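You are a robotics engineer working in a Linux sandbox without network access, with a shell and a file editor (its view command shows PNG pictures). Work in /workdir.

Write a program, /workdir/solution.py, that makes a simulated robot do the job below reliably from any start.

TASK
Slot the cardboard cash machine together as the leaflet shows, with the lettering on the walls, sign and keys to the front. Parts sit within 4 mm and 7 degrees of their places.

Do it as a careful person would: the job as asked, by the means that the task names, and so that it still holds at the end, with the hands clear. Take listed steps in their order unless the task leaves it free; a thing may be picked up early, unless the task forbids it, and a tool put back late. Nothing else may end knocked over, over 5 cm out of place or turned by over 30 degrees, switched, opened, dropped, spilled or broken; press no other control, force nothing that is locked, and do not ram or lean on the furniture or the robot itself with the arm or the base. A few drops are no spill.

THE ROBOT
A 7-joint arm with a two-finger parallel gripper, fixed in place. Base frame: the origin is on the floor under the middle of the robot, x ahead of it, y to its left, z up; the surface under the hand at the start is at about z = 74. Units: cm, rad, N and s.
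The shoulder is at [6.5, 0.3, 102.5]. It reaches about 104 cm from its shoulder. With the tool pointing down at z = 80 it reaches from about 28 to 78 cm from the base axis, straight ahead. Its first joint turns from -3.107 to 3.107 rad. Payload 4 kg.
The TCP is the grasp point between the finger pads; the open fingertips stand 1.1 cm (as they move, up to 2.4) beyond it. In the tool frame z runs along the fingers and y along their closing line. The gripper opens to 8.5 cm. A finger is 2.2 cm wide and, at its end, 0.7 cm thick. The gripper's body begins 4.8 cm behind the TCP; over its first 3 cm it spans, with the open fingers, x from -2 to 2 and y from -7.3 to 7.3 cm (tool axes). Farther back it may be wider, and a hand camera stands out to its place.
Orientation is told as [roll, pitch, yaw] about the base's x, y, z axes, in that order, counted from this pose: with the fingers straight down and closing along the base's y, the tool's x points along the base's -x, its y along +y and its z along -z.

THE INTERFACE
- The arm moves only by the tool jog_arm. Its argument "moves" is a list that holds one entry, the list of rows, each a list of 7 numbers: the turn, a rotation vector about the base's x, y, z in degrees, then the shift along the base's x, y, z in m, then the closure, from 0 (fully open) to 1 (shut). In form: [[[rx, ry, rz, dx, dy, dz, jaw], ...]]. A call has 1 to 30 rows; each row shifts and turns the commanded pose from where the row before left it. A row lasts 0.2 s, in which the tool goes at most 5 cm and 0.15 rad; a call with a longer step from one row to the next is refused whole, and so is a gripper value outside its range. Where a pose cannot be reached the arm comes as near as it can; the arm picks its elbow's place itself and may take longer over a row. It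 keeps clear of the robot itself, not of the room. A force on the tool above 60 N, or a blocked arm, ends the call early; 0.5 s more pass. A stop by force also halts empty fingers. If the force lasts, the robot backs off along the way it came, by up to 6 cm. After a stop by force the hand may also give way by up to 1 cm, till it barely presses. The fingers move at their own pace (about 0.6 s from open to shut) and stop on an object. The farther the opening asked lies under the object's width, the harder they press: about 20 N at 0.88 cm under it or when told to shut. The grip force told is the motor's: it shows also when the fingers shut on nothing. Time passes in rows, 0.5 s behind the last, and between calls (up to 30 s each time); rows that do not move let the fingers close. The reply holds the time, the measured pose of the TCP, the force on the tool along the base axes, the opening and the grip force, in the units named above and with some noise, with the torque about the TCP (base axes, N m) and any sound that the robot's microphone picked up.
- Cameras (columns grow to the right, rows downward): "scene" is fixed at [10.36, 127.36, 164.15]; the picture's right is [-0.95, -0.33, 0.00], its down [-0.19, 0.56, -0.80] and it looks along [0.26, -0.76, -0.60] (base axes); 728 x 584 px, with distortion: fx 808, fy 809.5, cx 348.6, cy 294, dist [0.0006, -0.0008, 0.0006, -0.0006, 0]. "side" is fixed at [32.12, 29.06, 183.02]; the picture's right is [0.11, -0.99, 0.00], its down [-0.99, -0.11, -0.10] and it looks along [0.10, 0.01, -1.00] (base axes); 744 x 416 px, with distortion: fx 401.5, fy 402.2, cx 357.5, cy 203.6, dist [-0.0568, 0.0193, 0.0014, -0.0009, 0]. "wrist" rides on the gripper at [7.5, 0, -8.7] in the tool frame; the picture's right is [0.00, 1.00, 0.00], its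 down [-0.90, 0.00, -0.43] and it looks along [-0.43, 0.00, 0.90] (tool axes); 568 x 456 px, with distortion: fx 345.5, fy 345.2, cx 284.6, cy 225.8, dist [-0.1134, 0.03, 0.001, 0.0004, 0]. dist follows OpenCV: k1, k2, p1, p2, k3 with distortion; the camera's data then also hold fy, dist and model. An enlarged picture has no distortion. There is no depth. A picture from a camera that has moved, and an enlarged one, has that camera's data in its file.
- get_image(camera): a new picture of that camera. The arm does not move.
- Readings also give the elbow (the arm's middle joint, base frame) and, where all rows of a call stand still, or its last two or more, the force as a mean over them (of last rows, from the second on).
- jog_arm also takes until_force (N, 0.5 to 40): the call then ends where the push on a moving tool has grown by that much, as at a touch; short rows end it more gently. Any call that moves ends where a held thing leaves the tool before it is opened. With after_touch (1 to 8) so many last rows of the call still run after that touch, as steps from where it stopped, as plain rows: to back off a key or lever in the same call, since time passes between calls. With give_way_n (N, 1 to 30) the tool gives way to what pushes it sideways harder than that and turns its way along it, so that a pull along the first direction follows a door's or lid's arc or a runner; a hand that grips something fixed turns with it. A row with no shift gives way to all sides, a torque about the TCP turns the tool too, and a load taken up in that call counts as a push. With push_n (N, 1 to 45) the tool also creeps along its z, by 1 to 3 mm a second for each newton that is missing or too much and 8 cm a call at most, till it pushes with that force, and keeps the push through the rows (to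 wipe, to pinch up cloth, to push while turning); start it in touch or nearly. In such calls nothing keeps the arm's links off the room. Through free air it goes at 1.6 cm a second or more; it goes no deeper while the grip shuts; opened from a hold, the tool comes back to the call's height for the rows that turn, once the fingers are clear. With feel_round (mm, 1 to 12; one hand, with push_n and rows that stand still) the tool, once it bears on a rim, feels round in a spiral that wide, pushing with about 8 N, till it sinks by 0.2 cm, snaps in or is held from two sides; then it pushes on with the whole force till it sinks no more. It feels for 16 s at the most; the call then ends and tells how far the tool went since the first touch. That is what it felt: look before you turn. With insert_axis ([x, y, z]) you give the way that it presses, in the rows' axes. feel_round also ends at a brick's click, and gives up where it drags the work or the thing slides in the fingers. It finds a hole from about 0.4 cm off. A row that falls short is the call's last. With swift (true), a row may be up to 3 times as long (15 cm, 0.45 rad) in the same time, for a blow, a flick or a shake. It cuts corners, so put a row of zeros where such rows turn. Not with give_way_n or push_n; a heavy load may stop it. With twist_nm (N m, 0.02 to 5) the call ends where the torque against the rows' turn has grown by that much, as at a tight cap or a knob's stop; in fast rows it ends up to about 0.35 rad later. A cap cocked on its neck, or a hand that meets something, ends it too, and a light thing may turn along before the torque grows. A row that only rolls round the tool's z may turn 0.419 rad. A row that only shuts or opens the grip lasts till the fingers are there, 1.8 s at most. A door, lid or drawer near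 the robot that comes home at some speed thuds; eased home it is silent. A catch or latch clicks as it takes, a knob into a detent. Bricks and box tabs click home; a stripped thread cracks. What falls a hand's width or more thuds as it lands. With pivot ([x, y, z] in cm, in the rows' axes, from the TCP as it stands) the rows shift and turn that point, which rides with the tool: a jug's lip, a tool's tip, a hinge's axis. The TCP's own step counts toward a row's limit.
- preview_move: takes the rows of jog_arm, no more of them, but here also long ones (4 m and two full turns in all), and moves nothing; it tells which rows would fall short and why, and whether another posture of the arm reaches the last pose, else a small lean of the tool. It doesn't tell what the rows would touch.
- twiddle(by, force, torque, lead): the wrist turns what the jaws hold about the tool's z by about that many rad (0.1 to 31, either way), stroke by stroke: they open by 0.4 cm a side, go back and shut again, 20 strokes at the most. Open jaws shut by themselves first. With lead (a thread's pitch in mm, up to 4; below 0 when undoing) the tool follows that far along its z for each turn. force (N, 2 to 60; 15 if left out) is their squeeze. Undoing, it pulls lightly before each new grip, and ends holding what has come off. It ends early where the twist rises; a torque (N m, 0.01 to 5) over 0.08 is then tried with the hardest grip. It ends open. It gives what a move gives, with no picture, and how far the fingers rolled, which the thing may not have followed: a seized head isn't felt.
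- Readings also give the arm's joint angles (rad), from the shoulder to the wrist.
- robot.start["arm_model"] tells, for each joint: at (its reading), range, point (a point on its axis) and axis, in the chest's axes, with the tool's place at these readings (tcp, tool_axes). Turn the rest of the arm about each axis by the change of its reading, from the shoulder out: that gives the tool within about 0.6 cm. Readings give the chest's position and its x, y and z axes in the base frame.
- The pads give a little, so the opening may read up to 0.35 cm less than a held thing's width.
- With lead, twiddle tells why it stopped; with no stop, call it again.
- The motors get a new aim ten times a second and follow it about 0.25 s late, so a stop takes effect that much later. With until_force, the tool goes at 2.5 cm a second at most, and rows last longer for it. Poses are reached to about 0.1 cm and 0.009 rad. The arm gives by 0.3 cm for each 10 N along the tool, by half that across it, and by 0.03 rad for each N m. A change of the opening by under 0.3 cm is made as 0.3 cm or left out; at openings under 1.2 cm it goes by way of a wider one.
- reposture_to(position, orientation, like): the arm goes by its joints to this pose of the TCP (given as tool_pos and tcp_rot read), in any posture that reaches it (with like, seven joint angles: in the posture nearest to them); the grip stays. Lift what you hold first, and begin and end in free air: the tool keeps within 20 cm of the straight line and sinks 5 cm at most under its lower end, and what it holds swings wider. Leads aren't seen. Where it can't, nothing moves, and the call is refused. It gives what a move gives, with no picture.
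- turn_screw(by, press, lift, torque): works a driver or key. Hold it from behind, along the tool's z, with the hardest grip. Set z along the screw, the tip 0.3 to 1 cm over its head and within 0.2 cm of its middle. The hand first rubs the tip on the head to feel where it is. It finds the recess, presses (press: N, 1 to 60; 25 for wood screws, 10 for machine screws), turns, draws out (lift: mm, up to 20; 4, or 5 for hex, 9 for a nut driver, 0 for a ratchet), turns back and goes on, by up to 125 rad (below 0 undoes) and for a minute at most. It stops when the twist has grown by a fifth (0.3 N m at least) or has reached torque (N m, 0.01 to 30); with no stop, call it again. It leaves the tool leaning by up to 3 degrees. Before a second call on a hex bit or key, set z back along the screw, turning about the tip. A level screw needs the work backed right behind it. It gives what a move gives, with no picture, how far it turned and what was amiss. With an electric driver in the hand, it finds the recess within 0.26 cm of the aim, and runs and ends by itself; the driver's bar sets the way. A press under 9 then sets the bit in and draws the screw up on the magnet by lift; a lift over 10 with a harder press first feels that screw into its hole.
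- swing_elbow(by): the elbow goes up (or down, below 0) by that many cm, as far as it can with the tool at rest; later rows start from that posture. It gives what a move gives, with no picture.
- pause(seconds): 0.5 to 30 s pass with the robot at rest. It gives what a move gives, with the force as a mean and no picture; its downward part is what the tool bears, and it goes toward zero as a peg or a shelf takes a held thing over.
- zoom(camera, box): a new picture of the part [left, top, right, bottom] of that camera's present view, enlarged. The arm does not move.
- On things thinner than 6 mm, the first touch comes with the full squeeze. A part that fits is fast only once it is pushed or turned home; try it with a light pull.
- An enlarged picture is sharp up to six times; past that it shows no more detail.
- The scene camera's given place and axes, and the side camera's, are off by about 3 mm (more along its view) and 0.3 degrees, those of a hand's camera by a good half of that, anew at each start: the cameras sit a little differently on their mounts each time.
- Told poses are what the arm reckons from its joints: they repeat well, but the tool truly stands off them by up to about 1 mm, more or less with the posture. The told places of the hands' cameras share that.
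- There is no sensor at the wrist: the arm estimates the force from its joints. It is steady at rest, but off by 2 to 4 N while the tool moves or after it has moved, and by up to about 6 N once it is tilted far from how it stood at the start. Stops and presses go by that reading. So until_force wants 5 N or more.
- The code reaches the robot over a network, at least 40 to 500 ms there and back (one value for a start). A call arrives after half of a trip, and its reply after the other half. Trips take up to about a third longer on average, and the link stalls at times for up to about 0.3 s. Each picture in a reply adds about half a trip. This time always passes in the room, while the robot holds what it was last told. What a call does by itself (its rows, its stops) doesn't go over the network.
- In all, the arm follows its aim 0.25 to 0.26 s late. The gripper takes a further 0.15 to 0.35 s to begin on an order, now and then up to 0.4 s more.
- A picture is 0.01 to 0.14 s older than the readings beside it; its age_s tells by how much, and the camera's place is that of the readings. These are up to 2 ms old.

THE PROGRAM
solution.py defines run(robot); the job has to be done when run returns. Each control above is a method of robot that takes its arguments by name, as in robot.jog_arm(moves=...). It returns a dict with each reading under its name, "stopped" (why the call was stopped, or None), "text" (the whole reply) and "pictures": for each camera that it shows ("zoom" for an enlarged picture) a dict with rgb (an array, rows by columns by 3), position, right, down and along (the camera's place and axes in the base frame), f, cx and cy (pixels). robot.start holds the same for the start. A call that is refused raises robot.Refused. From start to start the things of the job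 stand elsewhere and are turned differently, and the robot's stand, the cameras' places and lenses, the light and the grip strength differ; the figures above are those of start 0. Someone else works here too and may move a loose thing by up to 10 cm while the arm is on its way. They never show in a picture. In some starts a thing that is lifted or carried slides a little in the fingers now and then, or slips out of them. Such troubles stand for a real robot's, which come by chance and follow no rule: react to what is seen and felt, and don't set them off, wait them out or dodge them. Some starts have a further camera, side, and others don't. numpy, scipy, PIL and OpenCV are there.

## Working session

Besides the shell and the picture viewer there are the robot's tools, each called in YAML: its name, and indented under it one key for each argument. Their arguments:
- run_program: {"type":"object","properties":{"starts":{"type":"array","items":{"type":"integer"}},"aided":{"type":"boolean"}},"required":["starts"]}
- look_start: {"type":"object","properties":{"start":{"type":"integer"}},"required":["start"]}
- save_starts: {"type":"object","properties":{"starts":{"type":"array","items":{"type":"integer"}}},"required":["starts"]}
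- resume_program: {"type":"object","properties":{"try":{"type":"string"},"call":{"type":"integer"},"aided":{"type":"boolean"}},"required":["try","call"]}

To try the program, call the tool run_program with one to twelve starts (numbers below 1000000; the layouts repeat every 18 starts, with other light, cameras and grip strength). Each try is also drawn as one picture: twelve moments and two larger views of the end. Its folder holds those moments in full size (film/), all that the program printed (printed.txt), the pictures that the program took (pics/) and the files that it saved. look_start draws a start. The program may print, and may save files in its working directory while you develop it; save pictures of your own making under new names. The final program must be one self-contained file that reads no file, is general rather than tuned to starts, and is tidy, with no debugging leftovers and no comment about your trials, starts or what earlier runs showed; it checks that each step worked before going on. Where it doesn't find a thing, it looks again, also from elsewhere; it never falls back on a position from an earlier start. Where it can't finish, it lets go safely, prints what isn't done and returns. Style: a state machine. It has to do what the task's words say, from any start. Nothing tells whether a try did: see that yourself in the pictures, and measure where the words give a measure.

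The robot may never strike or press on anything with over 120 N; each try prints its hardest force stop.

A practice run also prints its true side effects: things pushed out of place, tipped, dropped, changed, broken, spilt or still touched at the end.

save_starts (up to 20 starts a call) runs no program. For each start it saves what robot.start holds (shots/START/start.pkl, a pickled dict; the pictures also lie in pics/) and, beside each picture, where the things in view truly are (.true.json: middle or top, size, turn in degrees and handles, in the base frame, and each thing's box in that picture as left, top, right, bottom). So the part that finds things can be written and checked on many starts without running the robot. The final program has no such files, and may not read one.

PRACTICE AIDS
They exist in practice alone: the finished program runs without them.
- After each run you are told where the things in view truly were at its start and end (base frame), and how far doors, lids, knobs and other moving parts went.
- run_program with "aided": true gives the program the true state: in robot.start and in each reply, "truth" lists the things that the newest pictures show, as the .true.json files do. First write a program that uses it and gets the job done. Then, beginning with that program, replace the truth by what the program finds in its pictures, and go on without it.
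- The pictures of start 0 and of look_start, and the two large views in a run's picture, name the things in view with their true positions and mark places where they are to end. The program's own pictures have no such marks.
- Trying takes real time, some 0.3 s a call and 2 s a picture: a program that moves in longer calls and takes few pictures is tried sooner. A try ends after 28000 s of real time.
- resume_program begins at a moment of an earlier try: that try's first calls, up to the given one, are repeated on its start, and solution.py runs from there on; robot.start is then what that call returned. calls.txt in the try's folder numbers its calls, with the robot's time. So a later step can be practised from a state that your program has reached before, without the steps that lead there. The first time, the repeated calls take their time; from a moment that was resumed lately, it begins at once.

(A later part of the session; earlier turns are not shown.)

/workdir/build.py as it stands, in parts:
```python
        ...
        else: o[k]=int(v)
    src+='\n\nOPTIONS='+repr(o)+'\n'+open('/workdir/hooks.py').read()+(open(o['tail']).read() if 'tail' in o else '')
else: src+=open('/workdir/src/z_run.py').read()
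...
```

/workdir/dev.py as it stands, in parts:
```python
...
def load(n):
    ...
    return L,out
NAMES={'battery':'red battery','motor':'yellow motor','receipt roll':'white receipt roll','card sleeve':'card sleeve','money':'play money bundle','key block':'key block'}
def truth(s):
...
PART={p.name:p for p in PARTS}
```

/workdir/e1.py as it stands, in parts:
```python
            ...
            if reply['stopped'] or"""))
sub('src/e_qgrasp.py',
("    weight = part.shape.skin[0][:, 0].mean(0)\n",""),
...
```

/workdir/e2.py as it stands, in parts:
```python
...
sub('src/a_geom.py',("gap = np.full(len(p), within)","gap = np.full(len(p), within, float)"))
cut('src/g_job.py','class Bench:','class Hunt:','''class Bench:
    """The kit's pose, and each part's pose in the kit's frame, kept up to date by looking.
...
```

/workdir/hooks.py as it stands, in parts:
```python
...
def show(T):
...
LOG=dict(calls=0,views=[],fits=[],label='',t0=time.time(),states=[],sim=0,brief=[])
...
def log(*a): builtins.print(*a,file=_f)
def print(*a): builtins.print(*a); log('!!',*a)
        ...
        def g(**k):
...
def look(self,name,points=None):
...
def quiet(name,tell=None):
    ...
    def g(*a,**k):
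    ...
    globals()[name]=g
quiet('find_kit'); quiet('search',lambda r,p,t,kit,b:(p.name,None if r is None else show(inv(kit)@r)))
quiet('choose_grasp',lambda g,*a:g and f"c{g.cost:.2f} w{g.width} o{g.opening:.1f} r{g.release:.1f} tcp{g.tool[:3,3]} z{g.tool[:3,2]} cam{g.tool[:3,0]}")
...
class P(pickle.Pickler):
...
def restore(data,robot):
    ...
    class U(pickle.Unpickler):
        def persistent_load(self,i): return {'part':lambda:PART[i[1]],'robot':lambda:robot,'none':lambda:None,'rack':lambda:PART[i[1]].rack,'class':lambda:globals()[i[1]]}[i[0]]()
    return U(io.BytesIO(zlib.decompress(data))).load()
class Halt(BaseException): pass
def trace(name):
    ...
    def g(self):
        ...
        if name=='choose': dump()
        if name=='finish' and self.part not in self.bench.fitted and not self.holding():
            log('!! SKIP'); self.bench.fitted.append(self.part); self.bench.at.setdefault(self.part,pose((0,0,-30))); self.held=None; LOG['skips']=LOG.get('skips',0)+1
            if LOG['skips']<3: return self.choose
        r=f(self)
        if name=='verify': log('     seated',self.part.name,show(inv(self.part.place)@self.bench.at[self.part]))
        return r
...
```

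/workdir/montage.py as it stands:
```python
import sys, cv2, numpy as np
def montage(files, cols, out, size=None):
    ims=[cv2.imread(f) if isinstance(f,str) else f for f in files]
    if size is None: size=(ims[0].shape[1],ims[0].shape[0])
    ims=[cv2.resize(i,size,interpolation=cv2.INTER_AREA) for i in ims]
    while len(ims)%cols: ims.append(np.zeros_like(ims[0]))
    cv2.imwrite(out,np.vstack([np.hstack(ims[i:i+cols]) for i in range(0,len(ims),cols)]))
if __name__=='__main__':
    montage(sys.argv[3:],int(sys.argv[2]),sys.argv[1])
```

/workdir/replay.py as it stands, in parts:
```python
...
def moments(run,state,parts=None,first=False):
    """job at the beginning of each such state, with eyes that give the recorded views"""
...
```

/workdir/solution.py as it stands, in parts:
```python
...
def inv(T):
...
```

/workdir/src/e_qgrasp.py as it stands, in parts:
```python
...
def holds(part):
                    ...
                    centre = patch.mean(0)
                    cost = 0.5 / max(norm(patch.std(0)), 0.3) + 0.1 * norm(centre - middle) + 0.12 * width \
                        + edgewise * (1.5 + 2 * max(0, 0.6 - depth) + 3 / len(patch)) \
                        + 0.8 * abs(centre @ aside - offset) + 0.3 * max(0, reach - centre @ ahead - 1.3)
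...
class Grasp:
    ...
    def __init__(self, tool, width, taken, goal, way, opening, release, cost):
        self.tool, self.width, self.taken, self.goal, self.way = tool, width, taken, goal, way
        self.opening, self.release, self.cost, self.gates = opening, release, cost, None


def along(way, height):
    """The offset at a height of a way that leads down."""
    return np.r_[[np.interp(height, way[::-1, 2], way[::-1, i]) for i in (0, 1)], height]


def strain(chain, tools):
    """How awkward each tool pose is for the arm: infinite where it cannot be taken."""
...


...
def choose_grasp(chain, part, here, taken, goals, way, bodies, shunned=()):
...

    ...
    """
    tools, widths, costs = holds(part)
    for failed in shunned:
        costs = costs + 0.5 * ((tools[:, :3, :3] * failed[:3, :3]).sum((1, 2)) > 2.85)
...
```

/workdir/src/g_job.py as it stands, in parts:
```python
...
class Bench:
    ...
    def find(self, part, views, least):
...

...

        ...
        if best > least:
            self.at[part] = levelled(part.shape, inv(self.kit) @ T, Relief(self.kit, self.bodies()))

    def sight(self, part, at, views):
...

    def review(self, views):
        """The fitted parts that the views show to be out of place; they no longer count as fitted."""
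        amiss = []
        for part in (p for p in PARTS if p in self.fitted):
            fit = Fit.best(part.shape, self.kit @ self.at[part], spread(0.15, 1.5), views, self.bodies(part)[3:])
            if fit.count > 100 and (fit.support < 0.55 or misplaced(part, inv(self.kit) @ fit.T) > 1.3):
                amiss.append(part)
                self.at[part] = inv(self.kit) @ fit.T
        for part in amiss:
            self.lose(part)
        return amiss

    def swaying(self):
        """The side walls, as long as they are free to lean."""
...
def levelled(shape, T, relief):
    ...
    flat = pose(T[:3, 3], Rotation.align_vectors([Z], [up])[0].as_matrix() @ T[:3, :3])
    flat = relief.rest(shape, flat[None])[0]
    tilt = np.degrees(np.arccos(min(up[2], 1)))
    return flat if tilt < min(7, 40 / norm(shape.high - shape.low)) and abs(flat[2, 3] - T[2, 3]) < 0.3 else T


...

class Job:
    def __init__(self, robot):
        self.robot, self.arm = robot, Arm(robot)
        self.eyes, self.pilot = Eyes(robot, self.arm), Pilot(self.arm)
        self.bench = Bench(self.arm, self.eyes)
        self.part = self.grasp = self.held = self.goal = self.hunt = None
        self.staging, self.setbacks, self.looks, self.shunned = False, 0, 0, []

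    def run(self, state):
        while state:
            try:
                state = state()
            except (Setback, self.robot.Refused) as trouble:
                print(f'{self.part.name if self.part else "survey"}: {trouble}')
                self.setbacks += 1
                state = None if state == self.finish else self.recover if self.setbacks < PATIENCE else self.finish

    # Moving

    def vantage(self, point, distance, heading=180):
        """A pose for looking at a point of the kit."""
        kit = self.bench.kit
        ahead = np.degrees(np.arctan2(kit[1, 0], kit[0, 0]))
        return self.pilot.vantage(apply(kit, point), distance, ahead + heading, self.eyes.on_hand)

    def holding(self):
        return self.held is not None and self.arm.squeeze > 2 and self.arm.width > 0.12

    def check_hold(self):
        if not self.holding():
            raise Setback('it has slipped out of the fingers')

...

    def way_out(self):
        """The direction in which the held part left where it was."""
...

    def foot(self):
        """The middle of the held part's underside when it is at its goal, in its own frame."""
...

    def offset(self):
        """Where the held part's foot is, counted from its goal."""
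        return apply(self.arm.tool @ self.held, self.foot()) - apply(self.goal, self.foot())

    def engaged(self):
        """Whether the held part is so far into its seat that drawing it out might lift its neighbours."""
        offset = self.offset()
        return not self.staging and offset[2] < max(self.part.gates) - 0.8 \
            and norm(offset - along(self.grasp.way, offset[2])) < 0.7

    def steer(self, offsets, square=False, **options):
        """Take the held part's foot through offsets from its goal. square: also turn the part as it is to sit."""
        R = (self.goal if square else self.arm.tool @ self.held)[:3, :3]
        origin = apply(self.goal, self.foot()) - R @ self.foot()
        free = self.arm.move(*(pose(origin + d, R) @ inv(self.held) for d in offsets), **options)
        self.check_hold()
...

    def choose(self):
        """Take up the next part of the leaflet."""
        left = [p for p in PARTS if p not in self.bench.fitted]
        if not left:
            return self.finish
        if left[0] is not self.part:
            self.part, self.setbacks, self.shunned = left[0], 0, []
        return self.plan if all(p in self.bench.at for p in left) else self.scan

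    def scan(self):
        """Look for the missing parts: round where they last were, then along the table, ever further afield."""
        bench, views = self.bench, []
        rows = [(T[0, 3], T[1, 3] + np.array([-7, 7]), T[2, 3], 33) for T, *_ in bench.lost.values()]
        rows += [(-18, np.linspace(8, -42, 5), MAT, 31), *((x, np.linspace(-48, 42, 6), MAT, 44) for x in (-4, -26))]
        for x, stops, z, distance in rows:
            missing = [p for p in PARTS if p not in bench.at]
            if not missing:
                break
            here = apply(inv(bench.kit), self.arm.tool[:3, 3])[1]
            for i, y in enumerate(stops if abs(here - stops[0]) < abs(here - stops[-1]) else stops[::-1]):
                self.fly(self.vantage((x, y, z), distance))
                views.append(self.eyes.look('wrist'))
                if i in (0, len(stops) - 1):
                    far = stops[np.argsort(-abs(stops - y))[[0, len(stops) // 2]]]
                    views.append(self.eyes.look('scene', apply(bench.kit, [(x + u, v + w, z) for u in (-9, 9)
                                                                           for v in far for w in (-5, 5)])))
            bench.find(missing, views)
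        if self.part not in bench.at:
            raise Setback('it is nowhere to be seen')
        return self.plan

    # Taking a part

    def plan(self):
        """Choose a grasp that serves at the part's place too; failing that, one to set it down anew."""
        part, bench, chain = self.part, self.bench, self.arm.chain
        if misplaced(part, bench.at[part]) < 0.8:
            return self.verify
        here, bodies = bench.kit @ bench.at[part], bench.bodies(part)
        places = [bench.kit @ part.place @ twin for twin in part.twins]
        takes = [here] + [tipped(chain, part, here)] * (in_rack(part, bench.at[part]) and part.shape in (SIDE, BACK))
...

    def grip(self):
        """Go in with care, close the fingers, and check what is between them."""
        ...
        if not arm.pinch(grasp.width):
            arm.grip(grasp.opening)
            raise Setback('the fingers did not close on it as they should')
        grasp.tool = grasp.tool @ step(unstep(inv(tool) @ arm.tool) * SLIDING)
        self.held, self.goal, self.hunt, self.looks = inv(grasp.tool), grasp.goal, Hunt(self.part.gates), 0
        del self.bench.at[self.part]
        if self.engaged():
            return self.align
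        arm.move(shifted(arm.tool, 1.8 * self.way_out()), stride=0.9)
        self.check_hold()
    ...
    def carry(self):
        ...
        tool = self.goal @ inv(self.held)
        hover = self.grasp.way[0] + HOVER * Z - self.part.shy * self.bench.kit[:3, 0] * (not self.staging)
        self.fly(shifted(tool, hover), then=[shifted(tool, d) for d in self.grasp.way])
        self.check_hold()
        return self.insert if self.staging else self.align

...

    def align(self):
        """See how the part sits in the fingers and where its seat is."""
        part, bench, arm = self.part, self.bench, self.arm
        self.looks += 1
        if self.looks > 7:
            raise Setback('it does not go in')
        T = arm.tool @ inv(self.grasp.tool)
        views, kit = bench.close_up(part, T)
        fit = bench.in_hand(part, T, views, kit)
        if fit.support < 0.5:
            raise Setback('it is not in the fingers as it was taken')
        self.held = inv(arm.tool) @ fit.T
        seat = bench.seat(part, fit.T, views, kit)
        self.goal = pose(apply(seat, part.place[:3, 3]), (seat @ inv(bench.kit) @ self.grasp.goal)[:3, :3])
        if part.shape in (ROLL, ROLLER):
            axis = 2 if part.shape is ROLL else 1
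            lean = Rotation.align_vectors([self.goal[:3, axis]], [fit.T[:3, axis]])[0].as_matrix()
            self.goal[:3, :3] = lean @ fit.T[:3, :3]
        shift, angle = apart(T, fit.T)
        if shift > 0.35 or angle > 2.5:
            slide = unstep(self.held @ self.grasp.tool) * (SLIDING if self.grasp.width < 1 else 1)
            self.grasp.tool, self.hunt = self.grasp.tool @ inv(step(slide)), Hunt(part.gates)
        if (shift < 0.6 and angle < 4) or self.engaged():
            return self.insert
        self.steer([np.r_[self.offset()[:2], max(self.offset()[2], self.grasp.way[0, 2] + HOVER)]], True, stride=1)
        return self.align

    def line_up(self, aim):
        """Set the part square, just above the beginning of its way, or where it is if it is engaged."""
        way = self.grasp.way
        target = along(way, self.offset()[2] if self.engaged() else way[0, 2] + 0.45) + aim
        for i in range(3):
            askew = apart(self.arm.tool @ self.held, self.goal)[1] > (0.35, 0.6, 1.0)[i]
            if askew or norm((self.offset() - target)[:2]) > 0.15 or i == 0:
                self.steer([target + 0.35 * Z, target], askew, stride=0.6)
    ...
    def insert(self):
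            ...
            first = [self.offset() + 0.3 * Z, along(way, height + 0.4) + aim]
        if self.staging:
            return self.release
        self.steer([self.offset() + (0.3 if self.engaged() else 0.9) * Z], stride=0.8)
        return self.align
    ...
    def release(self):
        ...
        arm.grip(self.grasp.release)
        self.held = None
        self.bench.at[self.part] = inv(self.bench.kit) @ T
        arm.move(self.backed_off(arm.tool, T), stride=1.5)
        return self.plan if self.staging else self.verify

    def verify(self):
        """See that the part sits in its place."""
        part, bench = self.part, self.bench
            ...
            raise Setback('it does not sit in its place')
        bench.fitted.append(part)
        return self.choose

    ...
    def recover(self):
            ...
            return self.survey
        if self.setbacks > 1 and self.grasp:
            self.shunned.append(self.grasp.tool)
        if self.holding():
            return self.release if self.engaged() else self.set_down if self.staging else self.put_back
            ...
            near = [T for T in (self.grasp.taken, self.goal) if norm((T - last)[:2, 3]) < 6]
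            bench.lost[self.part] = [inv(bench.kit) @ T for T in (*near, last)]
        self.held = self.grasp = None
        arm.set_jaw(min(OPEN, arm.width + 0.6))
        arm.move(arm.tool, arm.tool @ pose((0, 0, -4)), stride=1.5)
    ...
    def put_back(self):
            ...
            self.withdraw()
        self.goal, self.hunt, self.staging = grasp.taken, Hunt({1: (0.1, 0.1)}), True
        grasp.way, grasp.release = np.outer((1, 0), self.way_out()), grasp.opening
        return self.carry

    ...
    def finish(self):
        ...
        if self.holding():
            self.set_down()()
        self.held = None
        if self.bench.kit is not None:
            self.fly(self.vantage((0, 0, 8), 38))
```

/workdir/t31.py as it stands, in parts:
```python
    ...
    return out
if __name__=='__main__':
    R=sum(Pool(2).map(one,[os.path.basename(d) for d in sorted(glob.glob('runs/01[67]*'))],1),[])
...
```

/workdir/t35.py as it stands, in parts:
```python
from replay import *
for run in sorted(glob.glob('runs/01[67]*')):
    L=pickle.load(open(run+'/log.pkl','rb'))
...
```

```bash
cd /workdir && cat > e3.py <<'E'
from sub import *
G='src/g_job.py'
cut(G,'    def review(','    def swaying(','''    def review(self, views):
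        """Strike the parts that the views show to be gone, or out of place, from those that are fitted."""
        for part in (p for p in PARTS if p in self.fitted):
            fit = Fit.best(part.shape, self.kit @ self.at[part], spread(0.15, 1.5), views, self.bodies(part)[3:])
            if fit.count > 100 and fit.support < 0.55:
                self.lose(part)
            elif fit.count > 100 and misplaced(part, inv(self.kit) @ fit.T) > 1.3:
                self.at[part] = inv(self.kit) @ fit.T
                self.fitted.remove(part)

''')
sub(G,("""            self.at[part] = levelled(part.shape, inv(self.kit) @ T, Relief(self.kit, self.bodies()))
""","""            self.lay(part, T)

    def lay(self, part, T):
        self.at[part] = levelled(part.shape, inv(self.kit) @ T, Relief(self.kit, self.bodies(part)))
"""))
cut(G,'class Job:','    # Moving','''class Job:
    """held: the part's pose in the tool's frame. goal, way: where it is to go, and how, as last seen."""

    def __init__(self, robot):
        self.robot, self.arm = robot, Arm(robot)
        self.eyes, self.pilot = Eyes(robot, self.arm), Pilot(self.arm)
        self.bench = Bench(self.arm, self.eyes)
        self.part = self.grasp = self.held = self.goal = self.way = self.hunt = None
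        self.setbacks, self.shunned, self.looks, self.inspected = Counter(), defaultdict(list), 0, True

    def run(self, state):
        while state:
            try:
                state = state()
            except (Setback, self.robot.Refused) as trouble:
                print(f'{self.part.name if self.part else "survey"}: {trouble}')
                self.setbacks[self.part] += 1
                state = None if state == self.finish else self.recover
            if state and self.setbacks[self.part] >= PATIENCE:
                state = self.finish

    @property
    def staging(self):
        """Whether the part is to be set down elsewhere than in its place."""
        return self.grasp.gates is not None

    @property
    def gates(self):
        return self.grasp.gates or self.part.gates

''')
cut(G,'    def foot(self):','    def engaged(','''    def offset(self):
        """Where the held part's foot is, counted from its goal."""
        foot = self.part.shape.foot(self.goal)
        return apply(self.arm.tool @ self.held, foot) - apply(self.goal, foot)

''')
sub(G,("and norm(offset - along(self.grasp.way, offset[2])) < 0.7","and norm(offset - along(self.way, offset[2])) < 0.7"),
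("""        R = (self.goal if square else self.arm.tool @ self.held)[:3, :3]
        origin = apply(self.goal, self.foot()) - R @ self.foot()
""","""        R, foot = (self.goal if square else self.arm.tool @ self.held)[:3, :3], self.part.shape.foot(self.goal)
        origin = apply(self.goal, foot) - R @ foot
"""))
cut(G,'    def choose(self):','    def grip(self):','''    def choose(self):
        """Take up the next part of the leaflet."""
        left = [p for p in PARTS if p not in self.bench.fitted]
        if not left:
            return self.finish if self.inspected else self.inspect
        self.part, self.grasp = left[0], None
        return self.scan if self.bench.missing() else self.plan

    def scan(self):
        """Look for the missing parts: round where they last were, then along the table, ever further afield."""
        bench, views = self.bench, []
        sweeps = [(site + np.array([-8 * Y, -9 * X, 8 * Y]), 33) for p in bench.missing() for site in bench.sites(p)]
        sweeps += [(np.linspace((x, first, MAT), (x, last, MAT), count), distance) for x, first, last, count, distance
                   in ((-18, -42, 8, 5, 31), (-4, -48, 42, 6, 44), (-26, -48, 42, 6, 44))]
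        while sweeps and bench.missing():
            stops, distance = sweeps.pop(0)
            if apply(inv(bench.kit), self.arm.tool[:3, 3])[1] > stops[:, 1].mean():
                stops = stops[::-1]
            for i, stop in enumerate(stops):
                self.fly(self.vantage(stop, distance))
                views.append(self.eyes.look('wrist'))
                if i in (0, len(stops) - 1):
                    far = stops[[len(stops) // 2, -1 - i]] + np.reshape(np.c_[rect(0, 0, 18, 10), np.zeros(4)], (4, 1, 3))
                    views.append(self.eyes.look('scene', apply(bench.kit, np.vstack(far))))
            for part in bench.missing():
                bench.find(part, views, SURE if sweeps else SURE - 0.17)
        if self.part in bench.missing():
            raise Setback('it is nowhere to be seen')
        return self.plan

    def inspect(self):
        """Look the machine over: what has been knocked out of its place has to be fitted again."""
        bench, views, fitted = self.bench, [], set(self.bench.fitted)
        corners = np.vstack([apply(T, shape.corners) for shape, T in bench.bodies(*(set(PARTS) - fitted))[3:]])
        for heading in (-90, 90, 180):
            self.fly(self.vantage((0, 0, 6), 36, heading))
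            views.append(self.eyes.look('wrist', corners))
        bench.review([*views, self.eyes.look('scene', corners)])
        for part in fitted - bench.fitted:
            print(f'{part.name}: it is no longer in its place')
            self.setbacks[part] += 1
        self.inspected = True
        return self.choose

    # Taking a part

    def plan(self):
        """Choose a grasp that serves at the part's place too; failing that, one to set it down anew."""
        at = self.bench.at[self.part]
        if self.bench.fitted and not self.inspected:
            return self.inspect
        if misplaced(self.part, at) < 0.8:
            return self.verify
        self.grasp = self.fitting(self.bench.kit @ at) or self.regrasp(self.bench.kit @ at)
        return self.approach

    def fitting(self, here):
        """The best grasp that takes the part from a pose into its place, or None."""
        part, kit, chain = self.part, self.bench.kit, self.arm.chain
        places, bodies = [kit @ part.place @ twin for twin in part.twins], self.bench.bodies(part)
        takes = [here] + [tipped(chain, part, here)] * (in_rack(part, inv(kit) @ here) and part.shape in (SIDE, BACK))
        best, least = None, np.inf
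        for extra, (way, taken) in enumerate((w, t) for w in part.ways for t in takes):
            grasp = choose_grasp(chain, part, here, taken, places, way @ kit[:3, :3].T, bodies, self.shunned[part])
            if grasp and grasp.cost + 0.3 * extra < least:
                best, least = grasp, grasp.cost + 0.3 * extra
            if least < 1.7:
                break
        return best

    def regrasp(self, here):
        """A grasp that sets the part down so that it can then be fitted; failing that, in another attitude."""
        part, bodies, fallback = self.part, self.bench.bodies(self.part), None

        def leading_to(stages, gates):
            way = np.outer((max(gates), 0), Z)
            grasp = choose_grasp(self.arm.chain, part, here, here, stages, way, bodies, self.shunned[part])
            return grasp and grasp.staged(grasp.goal, way, gates)

        self.setbacks[part] += 1
        for stages, gates in self.bench.stages(part):
            grasp = leading_to(stages, gates)
            onward = grasp and leading_to([T for T in stages if self.fitting(T)], gates)
            if onward:
                return onward
            if grasp and not fallback and grasp.goal[2, :3] @ here[2, :3] < 0.9:
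                fallback = grasp
        if not fallback:
            self.bench.lose(part)
            raise Setback('there is no way to take hold of it')
        return fallback

    def approach(self):
        """Bring the open hand before the part, and see that all is as it was."""
        part, bench, grasp = self.part, self.bench, self.grasp
        here, tool = bench.kit @ bench.at[part], grasp.taken @ grasp.tool
        before = self.backed_off(tool, here)
        self.fly(self.arm.chain.within_reach(before, NEAREST - 0.5, FARTHEST + 0.2), grasp.opening,
                 [tool, shifted(tool, 2.5 * Z)])
        seen = bench.confirm(part, self.eyes.look('wrist', apply(here, 1.15 * part.shape.corners)))
        loose = [p for p in bench.loose() if p is not part]
        if loose:
            corners = np.vstack([apply(bench.kit @ bench.at[p], 1.3 * p.shape.corners) for p in loose])
            bench.check_loose(self.eyes.look('scene', corners), part)
        if seen is None:
            bench.lose(part)
        gone = [p.name for p in (part, *loose) if p not in bench.at]
        if gone:
            raise Setback(f'the {gone[0]} is not where it was')
        shift, angle = apart(here, seen)
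        if shift > 0.6 or angle > 6:
            bench.lay(part, seen)
            raise Setback('it has been shifted')
        grasp.taken = seen @ inv(here) @ grasp.taken
        return self.grip

''')
sub(G,("""            arm.grip(grasp.opening)
            raise""","""            arm.grip(grasp.opening)
            self.bench.lose(self.part)
            raise"""),
("""        self.held, self.goal, self.hunt, self.looks = inv(grasp.tool), grasp.goal, Hunt(self.part.gates), 0
        del self.bench.at[self.part]
""","""        self.held = inv(grasp.tool)
        self.set_out()
        self.bench.take(self.part)
"""),
("""    def way_out(self):""","""    def set_out(self):
        self.goal, self.way, self.hunt, self.looks = self.grasp.goal, self.grasp.way, Hunt(self.gates), 0

    def way_out(self):"""),
("hover = self.grasp.way[0] + HOVER","hover = self.way[0] + HOVER"),
("for d in self.grasp.way])","for d in self.way])"),
("return self.insert if self.staging else self.align","return self.align"))
cut(G,'    def align(self):','    def line_up(','''    def align(self):
        """See how the part sits in the fingers and where its seat is."""
        part, bench, arm, grasp = self.part, self.bench, self.arm, self.grasp
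        self.looks += 1
        if self.looks > 7:
            raise Setback('it does not go in')
        T = arm.tool @ inv(grasp.tool)
        views, kit = bench.close_up(part, T, inv(bench.kit) @ grasp.goal if self.staging else None)
        fit = bench.in_hand(part, T, views, kit)
        if fit.support < 0.5:
            raise Setback('it is not in the fingers as it was taken')
        self.held = inv(arm.tool) @ fit.T
        if self.staging:
            seat = kit
        elif part.hosts == SIDES and bench.swaying():
            dx, dy, _ = bench.sway(part, fit.T, views, kit)
            seat, self.way = kit @ pose(dx * X), swayed(grasp.way, max(part.gates), dy * kit[:3, 1])
        else:
            seat = bench.seat(part, fit.T, views, kit)
        self.goal = seat @ inv(bench.kit) @ grasp.goal
        if part.shape in SPINDLES:
            axis = SPINDLES[part.shape]
            lean = Rotation.align_vectors([self.goal[:3, axis]], [fit.T[:3, axis]])[0].as_matrix()
            self.goal[:3, :3] = lean @ fit.T[:3, :3]
        shift, angle = apart(T, fit.T)
        if shift > 0.35 or angle > 2.5:
            slide = unstep(self.held @ grasp.tool) * (SLIDING if grasp.width < 1 else 1)
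            grasp.tool, self.hunt = grasp.tool @ inv(step(slide)), Hunt(self.gates)
        if (shift < 0.6 and angle < 4) or self.engaged():
            return self.insert
        self.steer([np.r_[self.offset()[:2], max(self.offset()[2], self.way[0, 2] + HOVER)]], True, stride=1)
        return self.align

''')
s=open(G).read(); i=s.index('    def line_up(')
open(G,'w').write(s[:i]+s[i:].replace('self.grasp.way','self.way'))
sub(G,("""        if self.staging:
            return self.release
        self.steer""","""        self.steer"""),
("""        self.bench.at[self.part] = inv(self.bench.kit) @ T
        arm.move(self.backed_off(arm.tool, T), stride=1.5)
        return self.plan if self.staging else self.verify""","""        self.bench.at[self.part] = inv(self.bench.kit) @ T
        arm.move(self.backed_off(arm.tool, T), stride=1.5)
        if not self.staging:
            return self.verify
        self.bench.lay(self.part, T)
        return self.choose"""),
("""        bench.fitted.append(part)
""","""        bench.fitted.add(part)
        self.inspected &= len(bench.fitted) < len(PARTS)
"""),
("""        if self.setbacks > 1 and self.grasp:
            self.shunned.append(self.grasp.tool)
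""","""        self.inspected = False
        if self.setbacks[self.part] > 1 and self.grasp:
            self.shunned[self.part].append(self.grasp.tool)
"""),
("bench.lost[self.part] = [inv(bench.kit) @ T for T in (*near, last)]","bench.leads[self.part] = [inv(bench.kit) @ T for T in (last, *near)]"),
("self.held = self.grasp = None\n        arm.set_jaw","self.held = None\n        arm.set_jaw"),
("""        self.goal, self.hunt, self.staging = grasp.taken, Hunt({1: (0.1, 0.1)}), True
        grasp.way, grasp.release = np.outer((1, 0), self.way_out()), grasp.opening
        return self.carry""","""        grasp.staged(grasp.taken, np.outer((1, 0), self.way_out()), {1: (0.1, 0.1)}).release = grasp.opening
        self.set_out()
        return self.carry"""),
("            self.set_down()()\n","            self.set_down()\n            self.release()\n"))
sub('src/e_qgrasp.py',("""self.gates = opening, release, cost, None
""",'''self.gates = opening, release, cost, None

    def staged(self, goal, way, gates):
        self.goal, self.way, self.gates = goal, way, gates
        return self
'''),("""def strain(chain""",'''def swayed(way, gate, offset):
    """The way, bent so as to meet leaning walls at a gate and to set them upright below it."""
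    heights = np.unique([*way[:, 2], gate, gate - 3])[::-1]
    return np.array([along(way, z) + offset * np.clip((z - gate) / 3 + 1, 0, z / gate) for z in heights])


def strain(chain'''),
("""    tools, widths, costs = holds(part)
    for failed""","""    if not goals:
        return None
    tools, widths, costs = holds(part)
    for failed"""))
sub('hooks.py',("quiet('search',lambda r,p,t,kit,b:(p.name,None if r is None else show(inv(kit)@r)))","""_find=Bench.find
def find(self,part,views,least):
    LOG['quiet']=True; t=time.time(); LOG['conv']=[]
    try: _find(self,part,views,least)
    finally: LOG['quiet']=False
    log('     find',part.name,len(views),show(self.at[part]) if part in self.at else None,[(round(c,2),*(inv(self.kit)@T)[:3,3].round(1).tolist()) for c,T in sorted(LOG['conv'],key=lambda x:-x[0])[:3]],f'{time.time()-t:.0f}s')
Bench.find=find
_conv=conviction
def conviction(shape,fit,clues):
    r=float(_conv(shape,fit,clues)); LOG['conv'].append((r,fit.T)); return r
_sway=Bench.sway
def sway(self,*a):
    r=_sway(self,*a); log('     sway',r,np.degrees([self.at[w][1,2] for w in self.swaying()])); return r
Bench.sway=sway"""),
("""        if name=='finish' and self.part not in self.bench.fitted and not self.holding():
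            log('!! SKIP'); self.bench.fitted.append(self.part); self.bench.at.setdefault(self.part,pose((0,0,-30))); self.held=None; LOG['skips']=LOG.get('skips',0)+1
            if LOG['skips']<3: return self.choose
""",""),
("if name=='verify': log(","if name=='verify' and self.part in self.bench.at: log("))
sub('replay.py',("    return U(io.BytesIO(zlib.decompress(data))).load()","""    j=U(io.BytesIO(zlib.decompress(data))).load(); b=j.bench
    if not hasattr(b,'leads'):
        b.fitted=set(b.fitted); b.leads=defaultdict(list,{p:v[::-1] for p,v in b.lost.items()}); b.doubted=defaultdict(list)
        j.shunned=defaultdict(list); j.setbacks=Counter(); j.inspected=True; j.__dict__.pop('staging')
        if j.grasp: j.grasp.gates=None; j.way=j.grasp.way
    return j"""))
E
python e3.py && python build.py dev && python -m pyflakes solution.py 2>&1 | head; grep -n "grasp.way" src/g_job.py
```

```text
2301 lines
python3.13: No module named pyflakes
339:        self.goal, self.way, self.hunt, self.looks = self.grasp.goal, self.grasp.way, Hunt(self.gates), 0
559:            seat, self.way = kit @ pose(dx * X), swayed(grasp.way, max(part.gates), dy * kit[:3, 1])
```

```bash
cd /workdir && cat > t36.py <<'E'
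from replay import *
from multiprocessing import Pool
import dev
REC=[]
_c=conviction
def conviction(*a):
    r=_c(*a); REC.append(r); return r
dev.conviction=conviction
def one(run):
    j=next(moments(run,'scan')); s=int(run.split('start')[1]); t=truth(s); b=j.bench; K=b.kit; out=run
    for n,tn in NAMES.items():
        p=PART[n]; t0=time.time(); REC.clear(); b.find(p,j.views[:7],SURE); tt=t.get(tn); m=360 if n in('motor','key block') else 180
        if p not in b.at: out+=f' | {n[:5]} NONE {max(REC,default=0):.2f}'; continue
        T=K@b.at[p]; R=T[:3,:3]
        if not tt: out+=f' | {n[:5]} ?'; continue
        d=norm(T[:3,3]-tt['centre']); dy=(np.degrees(np.arctan2(R[1,0],R[0,0]))-(0 if n=='motor' else 90)-tt['yaw']+m/2)%m-m/2
        dy*=n!='receipt roll' and tt['tilt']<40
        out+=f" | {n[:3]} {max(REC):.2f} d{d:.1f} y{dy:.0f} t{np.degrees(np.arccos(min(1,R[2,2])))-tt['tilt']:.0f}{'' if abs(b.at[p][2,:3]).max()>.9999 else '*'} {time.time()-t0:.0f}s"
    return out
if __name__=='__main__':
    for s in Pool(2).imap(one,[os.path.basename(d) for d in sorted(glob.glob('runs/01[67]*'))]): print(s[4:],flush=True)
E
OMP_NUM_THREADS=1 python t36.py
```

```text
start1 | bat 0.93 d0.2 y-0 t1* 9s | mot 0.99 d0.2 y0 t0 4s | rec 1.05 d0.1 y-0 t0 6s | car 1.06 d0.2 y-0 t0 7s | mon 1.18 d0.1 y-0 t0 8s | key 1.06 d0.3 y-1 t6* 6s
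start14 | bat 1.00 d0.1 y1 t0 9s | mot 0.99 d0.1 y-0 t0 11s | rec 1.09 d0.1 y0 t0 9s | car 1.00 d0.1 y-0 t0 9s | mon 1.15 d0.0 y0 t0 8s | key 1.07 d0.1 y-1 t0 5s
start20 | bat 1.01 d0.0 y0 t0 5s | mot 1.07 d0.2 y-0 t0 7s | rec 0.92 d0.1 y-0 t1* 3s | car 1.05 d0.1 y-1 t0 3s | mon 1.16 d0.2 y-1 t0 3s | key 1.14 d0.1 y-0 t0 5s
start22 | bat 1.00 d0.1 y1 t0 3s | mot 1.04 d0.0 y1 t3* 3s | rec 1.02 d0.1 y-0 t0 3s | car 1.06 d0.1 y-0 t0 3s | mon 1.20 d0.1 y0 t0 6s | key 1.07 d0.1 y-0 t6* 6s
start23 | bat 0.94 d0.1 y1 t0 7s | mot 1.03 d0.1 y0 t0 4s | rec 0.94 d0.1 y-0 t0 6s | car 0.99 d0.1 y0 t0 6s | mon 1.14 d0.1 y-1 t0 5s | key 0.99 d0.1 y1 t-4* 5s
start24 | bat 0.97 d0.1 y-1 t0 6s | mot 1.05 d0.1 y-0 t0 7s | rec 1.08 d0.1 y-0 t0 7s | car 0.99 d0.1 y-0 t0 5s | mon 1.19 d0.1 y-0 t0 6s | key 1.02 d0.2 y-0 t-4* 5s
start25 | bat 0.98 d0.0 y-1 t0 5s | mot 1.04 d0.1 y0 t0 5s | rec 1.02 d0.1 y-0 t0 6s | car 1.05 d0.0 y-1 t0 4s | mon 1.17 d0.0 y0 t0 4s | key 1.08 d0.1 y-0 t0 3s
start27 | bat 1.01 d0.1 y-2 t0 4s | mot 1.01 d0.1 y0 t0 4s | rec 1.10 d0.1 y-0 t0 3s | car 0.99 d0.1 y-1 t0 3s | mon 1.14 d0.1 y-0 t0 3s | key 1.11 d0.0 y0 t0 4s
start28 | bat 0.93 d0.1 y0 t0 3s | mot 1.03 d0.1 y-1 t-1* 4s | rec 1.10 d0.1 y0 t0 5s | car 1.09 d0.1 y-0 t0 4s | mon 1.19 d0.1 y0 t0 6s | key 1.10 d0.1 y0 t0 7s
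start29 | bat 0.99 d0.1 y0 t0 6s | mot 0.99 d0.1 y-0 t1* 4s | rec 0.98 d0.0 y-0 t0 6s | car 0.94 d0.1 y0 t0* 4s | mon 1.16 d0.1 y0 t0 7s | key 1.13 d0.1 y1 t0 4s
start31 | bat 0.99 d0.1 y1 t0 4s | mot 0.97 d0.2 y-1 t8* 4s | rec 0.96 d0.2 y-0 t0 6s | car 1.09 d0.1 y-0 t0 4s | mon 1.10 d0.1 y0 t0 4s | key 1.10 d0.1 y-0 t0 4s
start34 | bat 0.91 d0.1 y1 t0 17s | mot 0.98 d0.1 y0 t0 3s | rec 1.07 d0.1 y-0 t0 3s | car 0.98 d0.1 y-0 t0 4s | mon 1.13 d0.1 y-0 t0 4s | key 1.09 d0.1 y0 t0 4s
```

```bash
cd /workdir && cat > t37.py <<'E'
from replay import *
from multiprocessing import Pool
def one(run):
    out=[]
    for j in moments(run,'approach',None,True):
        b=j.bench; p=j.part; old=j.grasp
        if p not in b.at: continue
        t0=time.time(); g=j.fitting(b.kit@b.at[p]); t1=time.time()
        d=apart(g.tool,old.tool) if g else (9,9)
        if d[0]>.05 or d[1]>1: out.append(f'   {p.name} grasp differs {d[0]:.2f} {d[1]:.0f} c{old.cost:.2f}>{g and g.cost:.2f} tcp{fmt(old.tool[:3,3])}>{fmt(g.tool[:3,3])} {t1-t0:.0f}s')
        T=b.confirm(p,j.views[0]); o=[f for f in j.old if f['calls']==[j.views[0].call]][-1]
        d=apart(T,o['T']) if T is not None else (9,9)
        if d[0]>.1 or d[1]>1.2: out.append(f'   {p.name} confirm differs {d[0]:.2f} {d[1]:.1f} old sup {o["support"]:.2f}'+(f' from believed {fmt(apart(b.kit@b.at[p],T))} old {fmt(apart(b.kit@b.at[p],o["T"]))}' if T is not None else ''))
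    return run+'\n'+'\n'.join(out)
if __name__=='__main__':
    for s in Pool(2).imap(one,[os.path.basename(d) for d in sorted(glob.glob('runs/01[67]*'))][::2]): print(s,flush=True)
E
OMP_NUM_THREADS=1 python t37.py
```

```text
multiprocessing.pool.RemoteTraceback: 
"""
Traceback (most recent call last):
  File "/workdir/t37.py", line 10, in one
    if d[0]>.05 or d[1]>1: out.append(f'   {p.name} grasp differs {d[0]:.2f} {d[1]:.0f} c{old.cost:.2f}>{g and g.cost:.2f} tcp{fmt(old.tool[:3,3])}>{fmt(g.tool[:3,3])} {t1-t0:.0f}s')
                                                                                                        ^^^^^^^^^^^^^^^^^^
TypeError: unsupported format string passed to NoneType.__format__
"""

The above exception was the direct cause of the following exception:

Traceback (most recent call last):
  File "/workdir/t37.py", line 16, in <module>
    for s in Pool(2).imap(one,[os.path.basename(d) for d in sorted(glob.glob('runs/01[67]*'))][::2]): print(s,flush=True)
             ~~~~~~~~~~~~^^^^^^^^^^^^^^^^^^^^^^^^^^^^^^^^^^^^^^^^^^^^^^^^^^^^^^^^^^^^^^^^^^^^^^^^^^^
TypeError: unsupported format string passed to NoneType.__format__
```

```bash
cd /workdir && python - <<'E'
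from dev import *
for s in range(18):
    t=truth(s)
    print(s,[(n[:3],t[tn]['tilt'],t[tn]['centre'][2]) for n,tn in NAMES.items() if tn in t and 1<t[tn]['tilt']<85])
E
sed -i 's/c{old.cost:.2f}>{g and g.cost:.2f} tcp{fmt(old.tool\[:3,3\])}>{fmt(g.tool\[:3,3\])}/c{old.cost:.2f}>{g.cost if g else 99:.2f} tcp{fmt(old.tool[:3,3])}>{g and fmt(g.tool[:3,3])}/' t37.py; OMP_NUM_THREADS=1 python t37.py
```

```text
0 [('key', 18, 75.4)]
1 []
2 []
3 [('mot', 19, 75.6)]
4 [('mot', 26, 75.4)]
5 [('key', 12, 75.2)]
6 [('key', 16, 75.3)]
7 []
8 []
9 []
10 [('mot', 22, 75.3)]
11 [('mot', 17, 75.7), ('car', 13, 77.3)]
12 [('mon', 15, 75.3)]
13 []
14 []
15 []
16 []
17 [('mot', 14, 75.5)]
016_start1
   battery grasp differs 9.00 9 c1.44>99.00 tcp[-2.51  0.00  0.80]>None 3s
   deck grasp differs 0.20 0 c3.23>2.71 tcp[-0.48  5.55  3.06]>[-0.58  5.52  3.23] 2s
   card confirm differs 0.16 0.3 old sup 0.99 from believed [ 0.16  4.52] old [ 0.13  4.68]
   roof grasp differs 0.20 0 c0.80>3.05 tcp[ 0.00 -0.04  1.43]>[ 0.00 -0.04  1.23] 2s
016_start20
   left side wall confirm differs 0.10 0.3 old sup 0.99 from believed [ 0.16  0.34] old [ 0.25  0.40]
   deck grasp differs 0.45 0 c3.01>2.54 tcp[-0.23  5.64  3.15]>[-0.65  5.49  3.18] 2s
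   card confirm differs 0.17 0.2 old sup 0.99 from believed [ 0.06  4.21] old [ 0.21  4.11]
   roof grasp differs 0.00 180 c0.80>3.05 tcp[ 0.00 -0.04  1.43]>[ 0.00 -0.04  1.43] 2s
017_start23
   deck grasp differs 0.21 15 c3.44>2.71 tcp[-0.66  5.49  3.03]>[-0.58  5.52  3.23] 0s
   roof grasp differs 0.00 180 c1.49>3.05 tcp[ 0.00 -0.04  1.43]>[ 0.00 -0.04  1.43] 0s
017_start25
   deck grasp differs 0.45 0 c3.14>2.53 tcp[-0.23  5.64  3.15]>[-0.65  5.49  3.18] 0s
   roof grasp differs 0.20 0 c1.49>3.05 tcp[ 0.00 -0.04  1.43]>[ 0.00 -0.04  1.23] 0s
017_start28
   back wall confirm differs 0.34 0.2 old sup 1.00 from believed [ 0.09  0.28] old [ 0.29  0.14]
   deck grasp differs 0.19 7 c3.46>3.11 tcp[-0.50  5.21  3.03]>[-0.64  5.09  3.08] 0s
   card confirm differs 0.14 0.4 old sup 0.98 from believed [ 0.09  5.91] old [ 0.09  6.03]
   roof grasp differs 0.00 180 c1.67>3.22 tcp[ 0.00 -0.46  0.97]>[ 0.00 -0.46  0.97] 0s
017_start31
```

```bash
cd /workdir && cat > e4.py <<'E'
from sub import *
sub('src/g_job.py',("""    flat = relief.rest(shape, flat[None])[0]
    tilt = np.degrees(np.arccos(min(up[2], 1)))
    return flat if tilt < min(7, 40 / norm(shape.high - shape.low)) and abs(flat[2, 3] - T[2, 3]) < 0.3 else T
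""","""    flat, tipped_over = (relief.rest(shape, flat[None], tilts)[0] for tilts in ((), (8,)))
    steady = apply(flat - tipped_over, shape.middle)[2] < 0.04
    return flat if steady and up[2] > np.cos(np.radians(10)) and abs(flat[2, 3] - T[2, 3]) < 0.3 else T
"""))
sub('src/e_qgrasp.py',("0.5 / max(norm(patch.std(0)), 0.3) +","0.5 / max(norm(patch.std(0)), 0.3 * edgewise) +"),
("+ 3 / len(patch))","+ max(0, 1 - len(patch) / 14))"))
E
python e4.py; cat > t38.py <<'E'
from replay import *
from multiprocessing import Pool
import dev
def one(a):
    run,name,seed=a; rng=np.random.default_rng(seed)
    j=next(moments(run,'approach',[name],True)); b=j.bench; p=j.part; sh=p.shape
    att=[R for R in ATTITUDES if (lambda s:s[2]<3*s[:2].min())(np.abs(R@(sh.high-sh.low)))]
    if sh in (DECK,ROOF,MOTOR,MONEY): att=att[:1]+[R for R in att if sh is MOTOR and abs(R[2,1])>.5]
    rel=Relief(b.kit,b.bodies(p)); obs=Obstacles(b.bodies(p)[2:]); src=b.at[p][:3,3]
    for _ in range(300):
        k=rng.integers(len(att)); xy=src+(p.place[:3,3]-src)*rng.random()+rng.normal(size=3)*4
        T=rel.rest(sh,pose(xy,turn(Z,rng.random()*360)@att[k])[None],(25,15,8,4,2,1,.5))[0]
        if T[2,3]<3.5 and apply(T,sh.corners)[:,0].min()>-23: break
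    b.lay(p,b.kit@T); T=b.at[p]; t0=time.time(); s=f'{run[9:]:3}{name:16} at{fmt(T[:3,3])} up{fmt(T[2,:3])}:'
    for n in range(4):
        here=b.kit@b.at[p]
        try: g=j.fitting(here) or j.regrasp(here)
        except Setback: s+=' FAIL'; break
        lean=lambda T:np.degrees(np.arccos(-(T@g.tool)[2,2]))
        s+=f" w{g.width:.1f} c{g.cost:.1f} {lean(g.taken):.0f}>{lean(g.goal):.0f}"
        if g.gates is None: s+=' OK'; break
        b.at[p]=inv(b.kit)@g.goal; s+=f" {'free' if g.gates is OPEN_GROUND else 'rails'}{np.rint(g.goal[2,:3]).astype(int)}"
    return s+f' {time.time()-t0:.0f}s'
if __name__=='__main__':
    runs=['016_start20','017_start28','017_start27']
    names=sys.argv[1].split(',') if len(sys.argv)>1 else [p.name for p in PARTS if p.name not in('left bearer','front roller','back wall')]
    for s in Pool(2).imap(one,[(r,n,i*100+k) for k,n in enumerate(names) for i,r in enumerate(runs)]): print(s,flush=True)
E
OMP_NUM_THREADS=1 timeout 570 python t38.py
```

```text
20 battery          at[-5.44 -27.87  2.40] up[ 0.00 -0.00 -1.00]: w2.6 c2.7 30>60 free[-1  0  0] w2.6 c2.2 30>60 OK 5s
28 battery          at[-2.27 -14.71 -0.50] up[ 0.00 -1.00 -0.00]: w1.7 c2.6 30>60 free[0 0 1] w1.7 c0.8 0>0 OK 5s
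27 battery          at[-3.89 -9.92  2.38] up[-0.00  0.00  1.00]: w1.7 c0.8 0>0 OK 0s
20 motor            at[-2.39 -9.08  1.10] up[-0.00  1.00  0.00]: w1.9 c1.9 37>52 free[-1  0  0] w2.2 c3.1 45>45 OK 5s
28 motor            at[-13.23 -6.49 -0.84] up[-0.00 -0.00  1.00]: w2.2 c1.1 0>0 OK 1s
27 motor            at[-19.74 -21.24  2.15] up[-0.00  0.00  1.00]: w2.2 c1.4 0>0 OK 0s
20 receipt roll     at[-14.40 -26.54  3.22] up[ 0.82 -0.00 -0.57]: w2.4 c1.5 54>7 OK 3s
28 receipt roll     at[ 0.13 -7.28  1.22] up[ 1.00  0.00 -0.00]: w2.4 c2.0 45>45 OK 1s
27 receipt roll     at[-13.07 -12.28 -0.58] up[ 1.00 -0.00 -0.00]: w2.4 c1.8 30>60 OK 4s
20 card sleeve      at[-10.56 -22.12  2.46] up[-0.53  0.13 -0.84]: w1.8 c1.3 43>15 free[-1  0  0] w1.8 c1.5 53>38 OK 4s
28 card sleeve      at[-9.13 -28.30  0.90] up[ 0.00 -1.00 -0.00]: w6.2 c2.2 45>45 OK 0s
27 card sleeve      at[-7.00 -21.84  0.90] up[ 0.00  1.00 -0.00]: w6.2 c2.9 30>60 OK 2s
20 right bearer     at[-1.84 14.77  0.84] up[ 0.38 -0.85  0.37]: w0.6 c1.7 61>22 OK 2s
28 right bearer     at[-8.66  7.44  0.30] up[ 0.00 -1.00  0.00]: w7.2 c4.1 0>0 free[ 0 -1  0] w7.2 c6.2 52>37 OK 21s
27 right bearer     at[ 4.33  8.78  0.30] up[ 0.00 -1.00 -0.00]: w7.2 c5.5 53>37 OK 1s
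20 back roller      at[-13.81 14.64  1.22] up[-0.00 -0.32  0.95]: w1.8 c1.2 3>15 OK 1s
28 back roller      at[ 7.75  3.08  2.32] up[ 0.00  0.73  0.69]: w1.8 c2.8 13>60 free[0 0 1] w1.8 c1.1 0>0 OK 3s
27 back roller      at[-5.29 11.31  0.64] up[-0.00  0.45  0.89]: w1.8 c1.3 19>8 OK 0s
20 money            at[-11.54 12.05  0.60] up[ 0.00  0.00  1.00]: w8.0 c1.7 0>0 OK 2s
28 money            at[-7.84  5.42  2.50] up[ 0.05 -0.72  0.69]: w8.0 c1.9 24>22 OK 0s
27 money            at[-4.94  9.07  2.98] up[ 0.50 -0.39  0.77]: w8.0 c1.9 39>0 OK 1s
20 right side wall  at[-12.67 23.06  1.43] up[ 0.18  0.97  0.19]: w6.0 c3.5 42>38 OK 3s
28 right side wall  at[-3.03 22.90 -0.55] up[ 0.14  0.99 -0.11]: FAIL 3s
27 right side wall  at[-5.78 10.62  1.91] up[ 0.10 -0.86 -0.49]: w6.0 c4.6 30>0 free[ 0 -1  0] w6.0 c5.3 38>52 OK 10s
20 left side wall   at[-3.23 29.24  1.82] up[-0.25  0.96  0.13]: FAIL 5s
28 left side wall   at[ 3.68 14.77  1.25] up[-0.13  0.99 -0.10]: FAIL 4s
27 left side wall   at[-9.35 21.05  1.68] up[ 0.19 -0.97  0.14]: w6.0 c4.2 14>0 free[ 0 -1  0] w6.0 c5.6 45>45 OK 8s
20 front wall       at[-8.52 -18.05  2.90] up[-0.94  0.34 -0.06]: w6.0 c3.7 25>45 rails[0 1 0] w0.6 c1.8 45>45 OK 6s
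28 front wall       at[-3.45 -19.23  3.01] up[ 0.97 -0.25 -0.08]: w6.0 c3.3 24>53 rails[ 0 -1  0] w0.6 c1.6 45>45 OK 6s
27 front wall       at[-9.82 -12.65 -0.09] up[ 0.99  0.10  0.10]: w6.0 c6.1 40>45 rails[0 1 0] w0.6 c2.0 53>38 OK 4s
20 screen           at[ 1.46 -21.91 -0.00] up[ 1.00  0.05  0.04]: w8.0 c4.1 40>53 rails[ 0 -1  0] w0.6 c1.6 45>45 OK 6s
28 screen           at[ 8.93 -14.27 -0.30] up[ 0.96 -0.09  0.25]: w8.0 c4.9 28>60 rails[ 0 -1  0] w0.6 c1.6 45>45 OK 4s
27 screen           at[ 9.91 -18.60 -0.30] up[ 1.00 -0.00 -0.00]: w8.0 c3.8 37>53 rails[ 0 -1  0] w0.6 c1.6 45>45 OK 2s
20 deck             at[10.09 29.73 -1.50] up[ 0.00 -0.00  1.00]: w1.8 c3.1 15>15 OK 2s
28 deck             at[ 1.07 24.62  1.18] up[ 0.08 -0.23  0.97]: w1.8 c4.6 48>60 OK 2s
27 deck             at[ 4.78 28.06 -1.50] up[ 0.00 -0.00  1.00]: w1.8 c3.4 45>45 OK 1s
20 card             at[-0.51 -4.40  2.02] up[ 0.26 -0.96  0.09]: w6.2 c2.1 35>52 OK 0s
28 card             at[-6.92 -8.94  0.90] up[-0.00  1.00  0.00]: w6.2 c2.2 45>45 OK 0s
27 card             at[-6.51 -28.80  0.90] up[ 0.00  1.00  0.00]: w6.2 c4.9 30>60 OK 1s
20 key block        at[-11.99 -1.32 -0.70] up[-0.15  0.07  0.99]: w5.6 c3.2 24>15 OK 2s
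28 key block        at[-17.92 -27.77 -1.20] up[ 0.00 -0.00  1.00]: w5.6 c2.2 8>8 OK 1s
27 key block        at[-13.37 -5.00 -1.20] up[-0.00 -0.00  1.00]: w5.6 c2.3 15>15 free[0 0 1] w5.6 c4.0 22>22 OK 17s
20 roof             at[-0.53 -16.54  3.32] up[-0.11 -0.38  0.92]: w5.8 c3.1 23>0 OK 1s
28 roof             at[-4.37 -20.95 -0.60] up[ 0.00 -0.00  1.00]: w5.8 c3.2 15>15 OK 0s
27 roof             at[-4.41 -22.01 -1.04] up[ 0.01 -0.04  1.00]: w5.8 c3.4 3>0 OK 0s
20 sign             at[-1.44 21.24 -1.00] up[ 0.99 -0.10  0.06]: w4.5 c4.6 32>53 rails[ 0 -1  0] w0.6 c1.5 45>45 OK 4s
28 sign             at[-2.98 14.06  2.52] up[-0.64  0.72  0.27]: w0.6 c2.8 63>15 rails[0 0 1] w0.6 c1.3 0>0 rails[0 0 1] w0.6 c1.0 22>22 OK 10s
27 sign             at[-6.36 19.62 -0.60] up[ 1.00  0.00  0.00]: FAIL 6s
```

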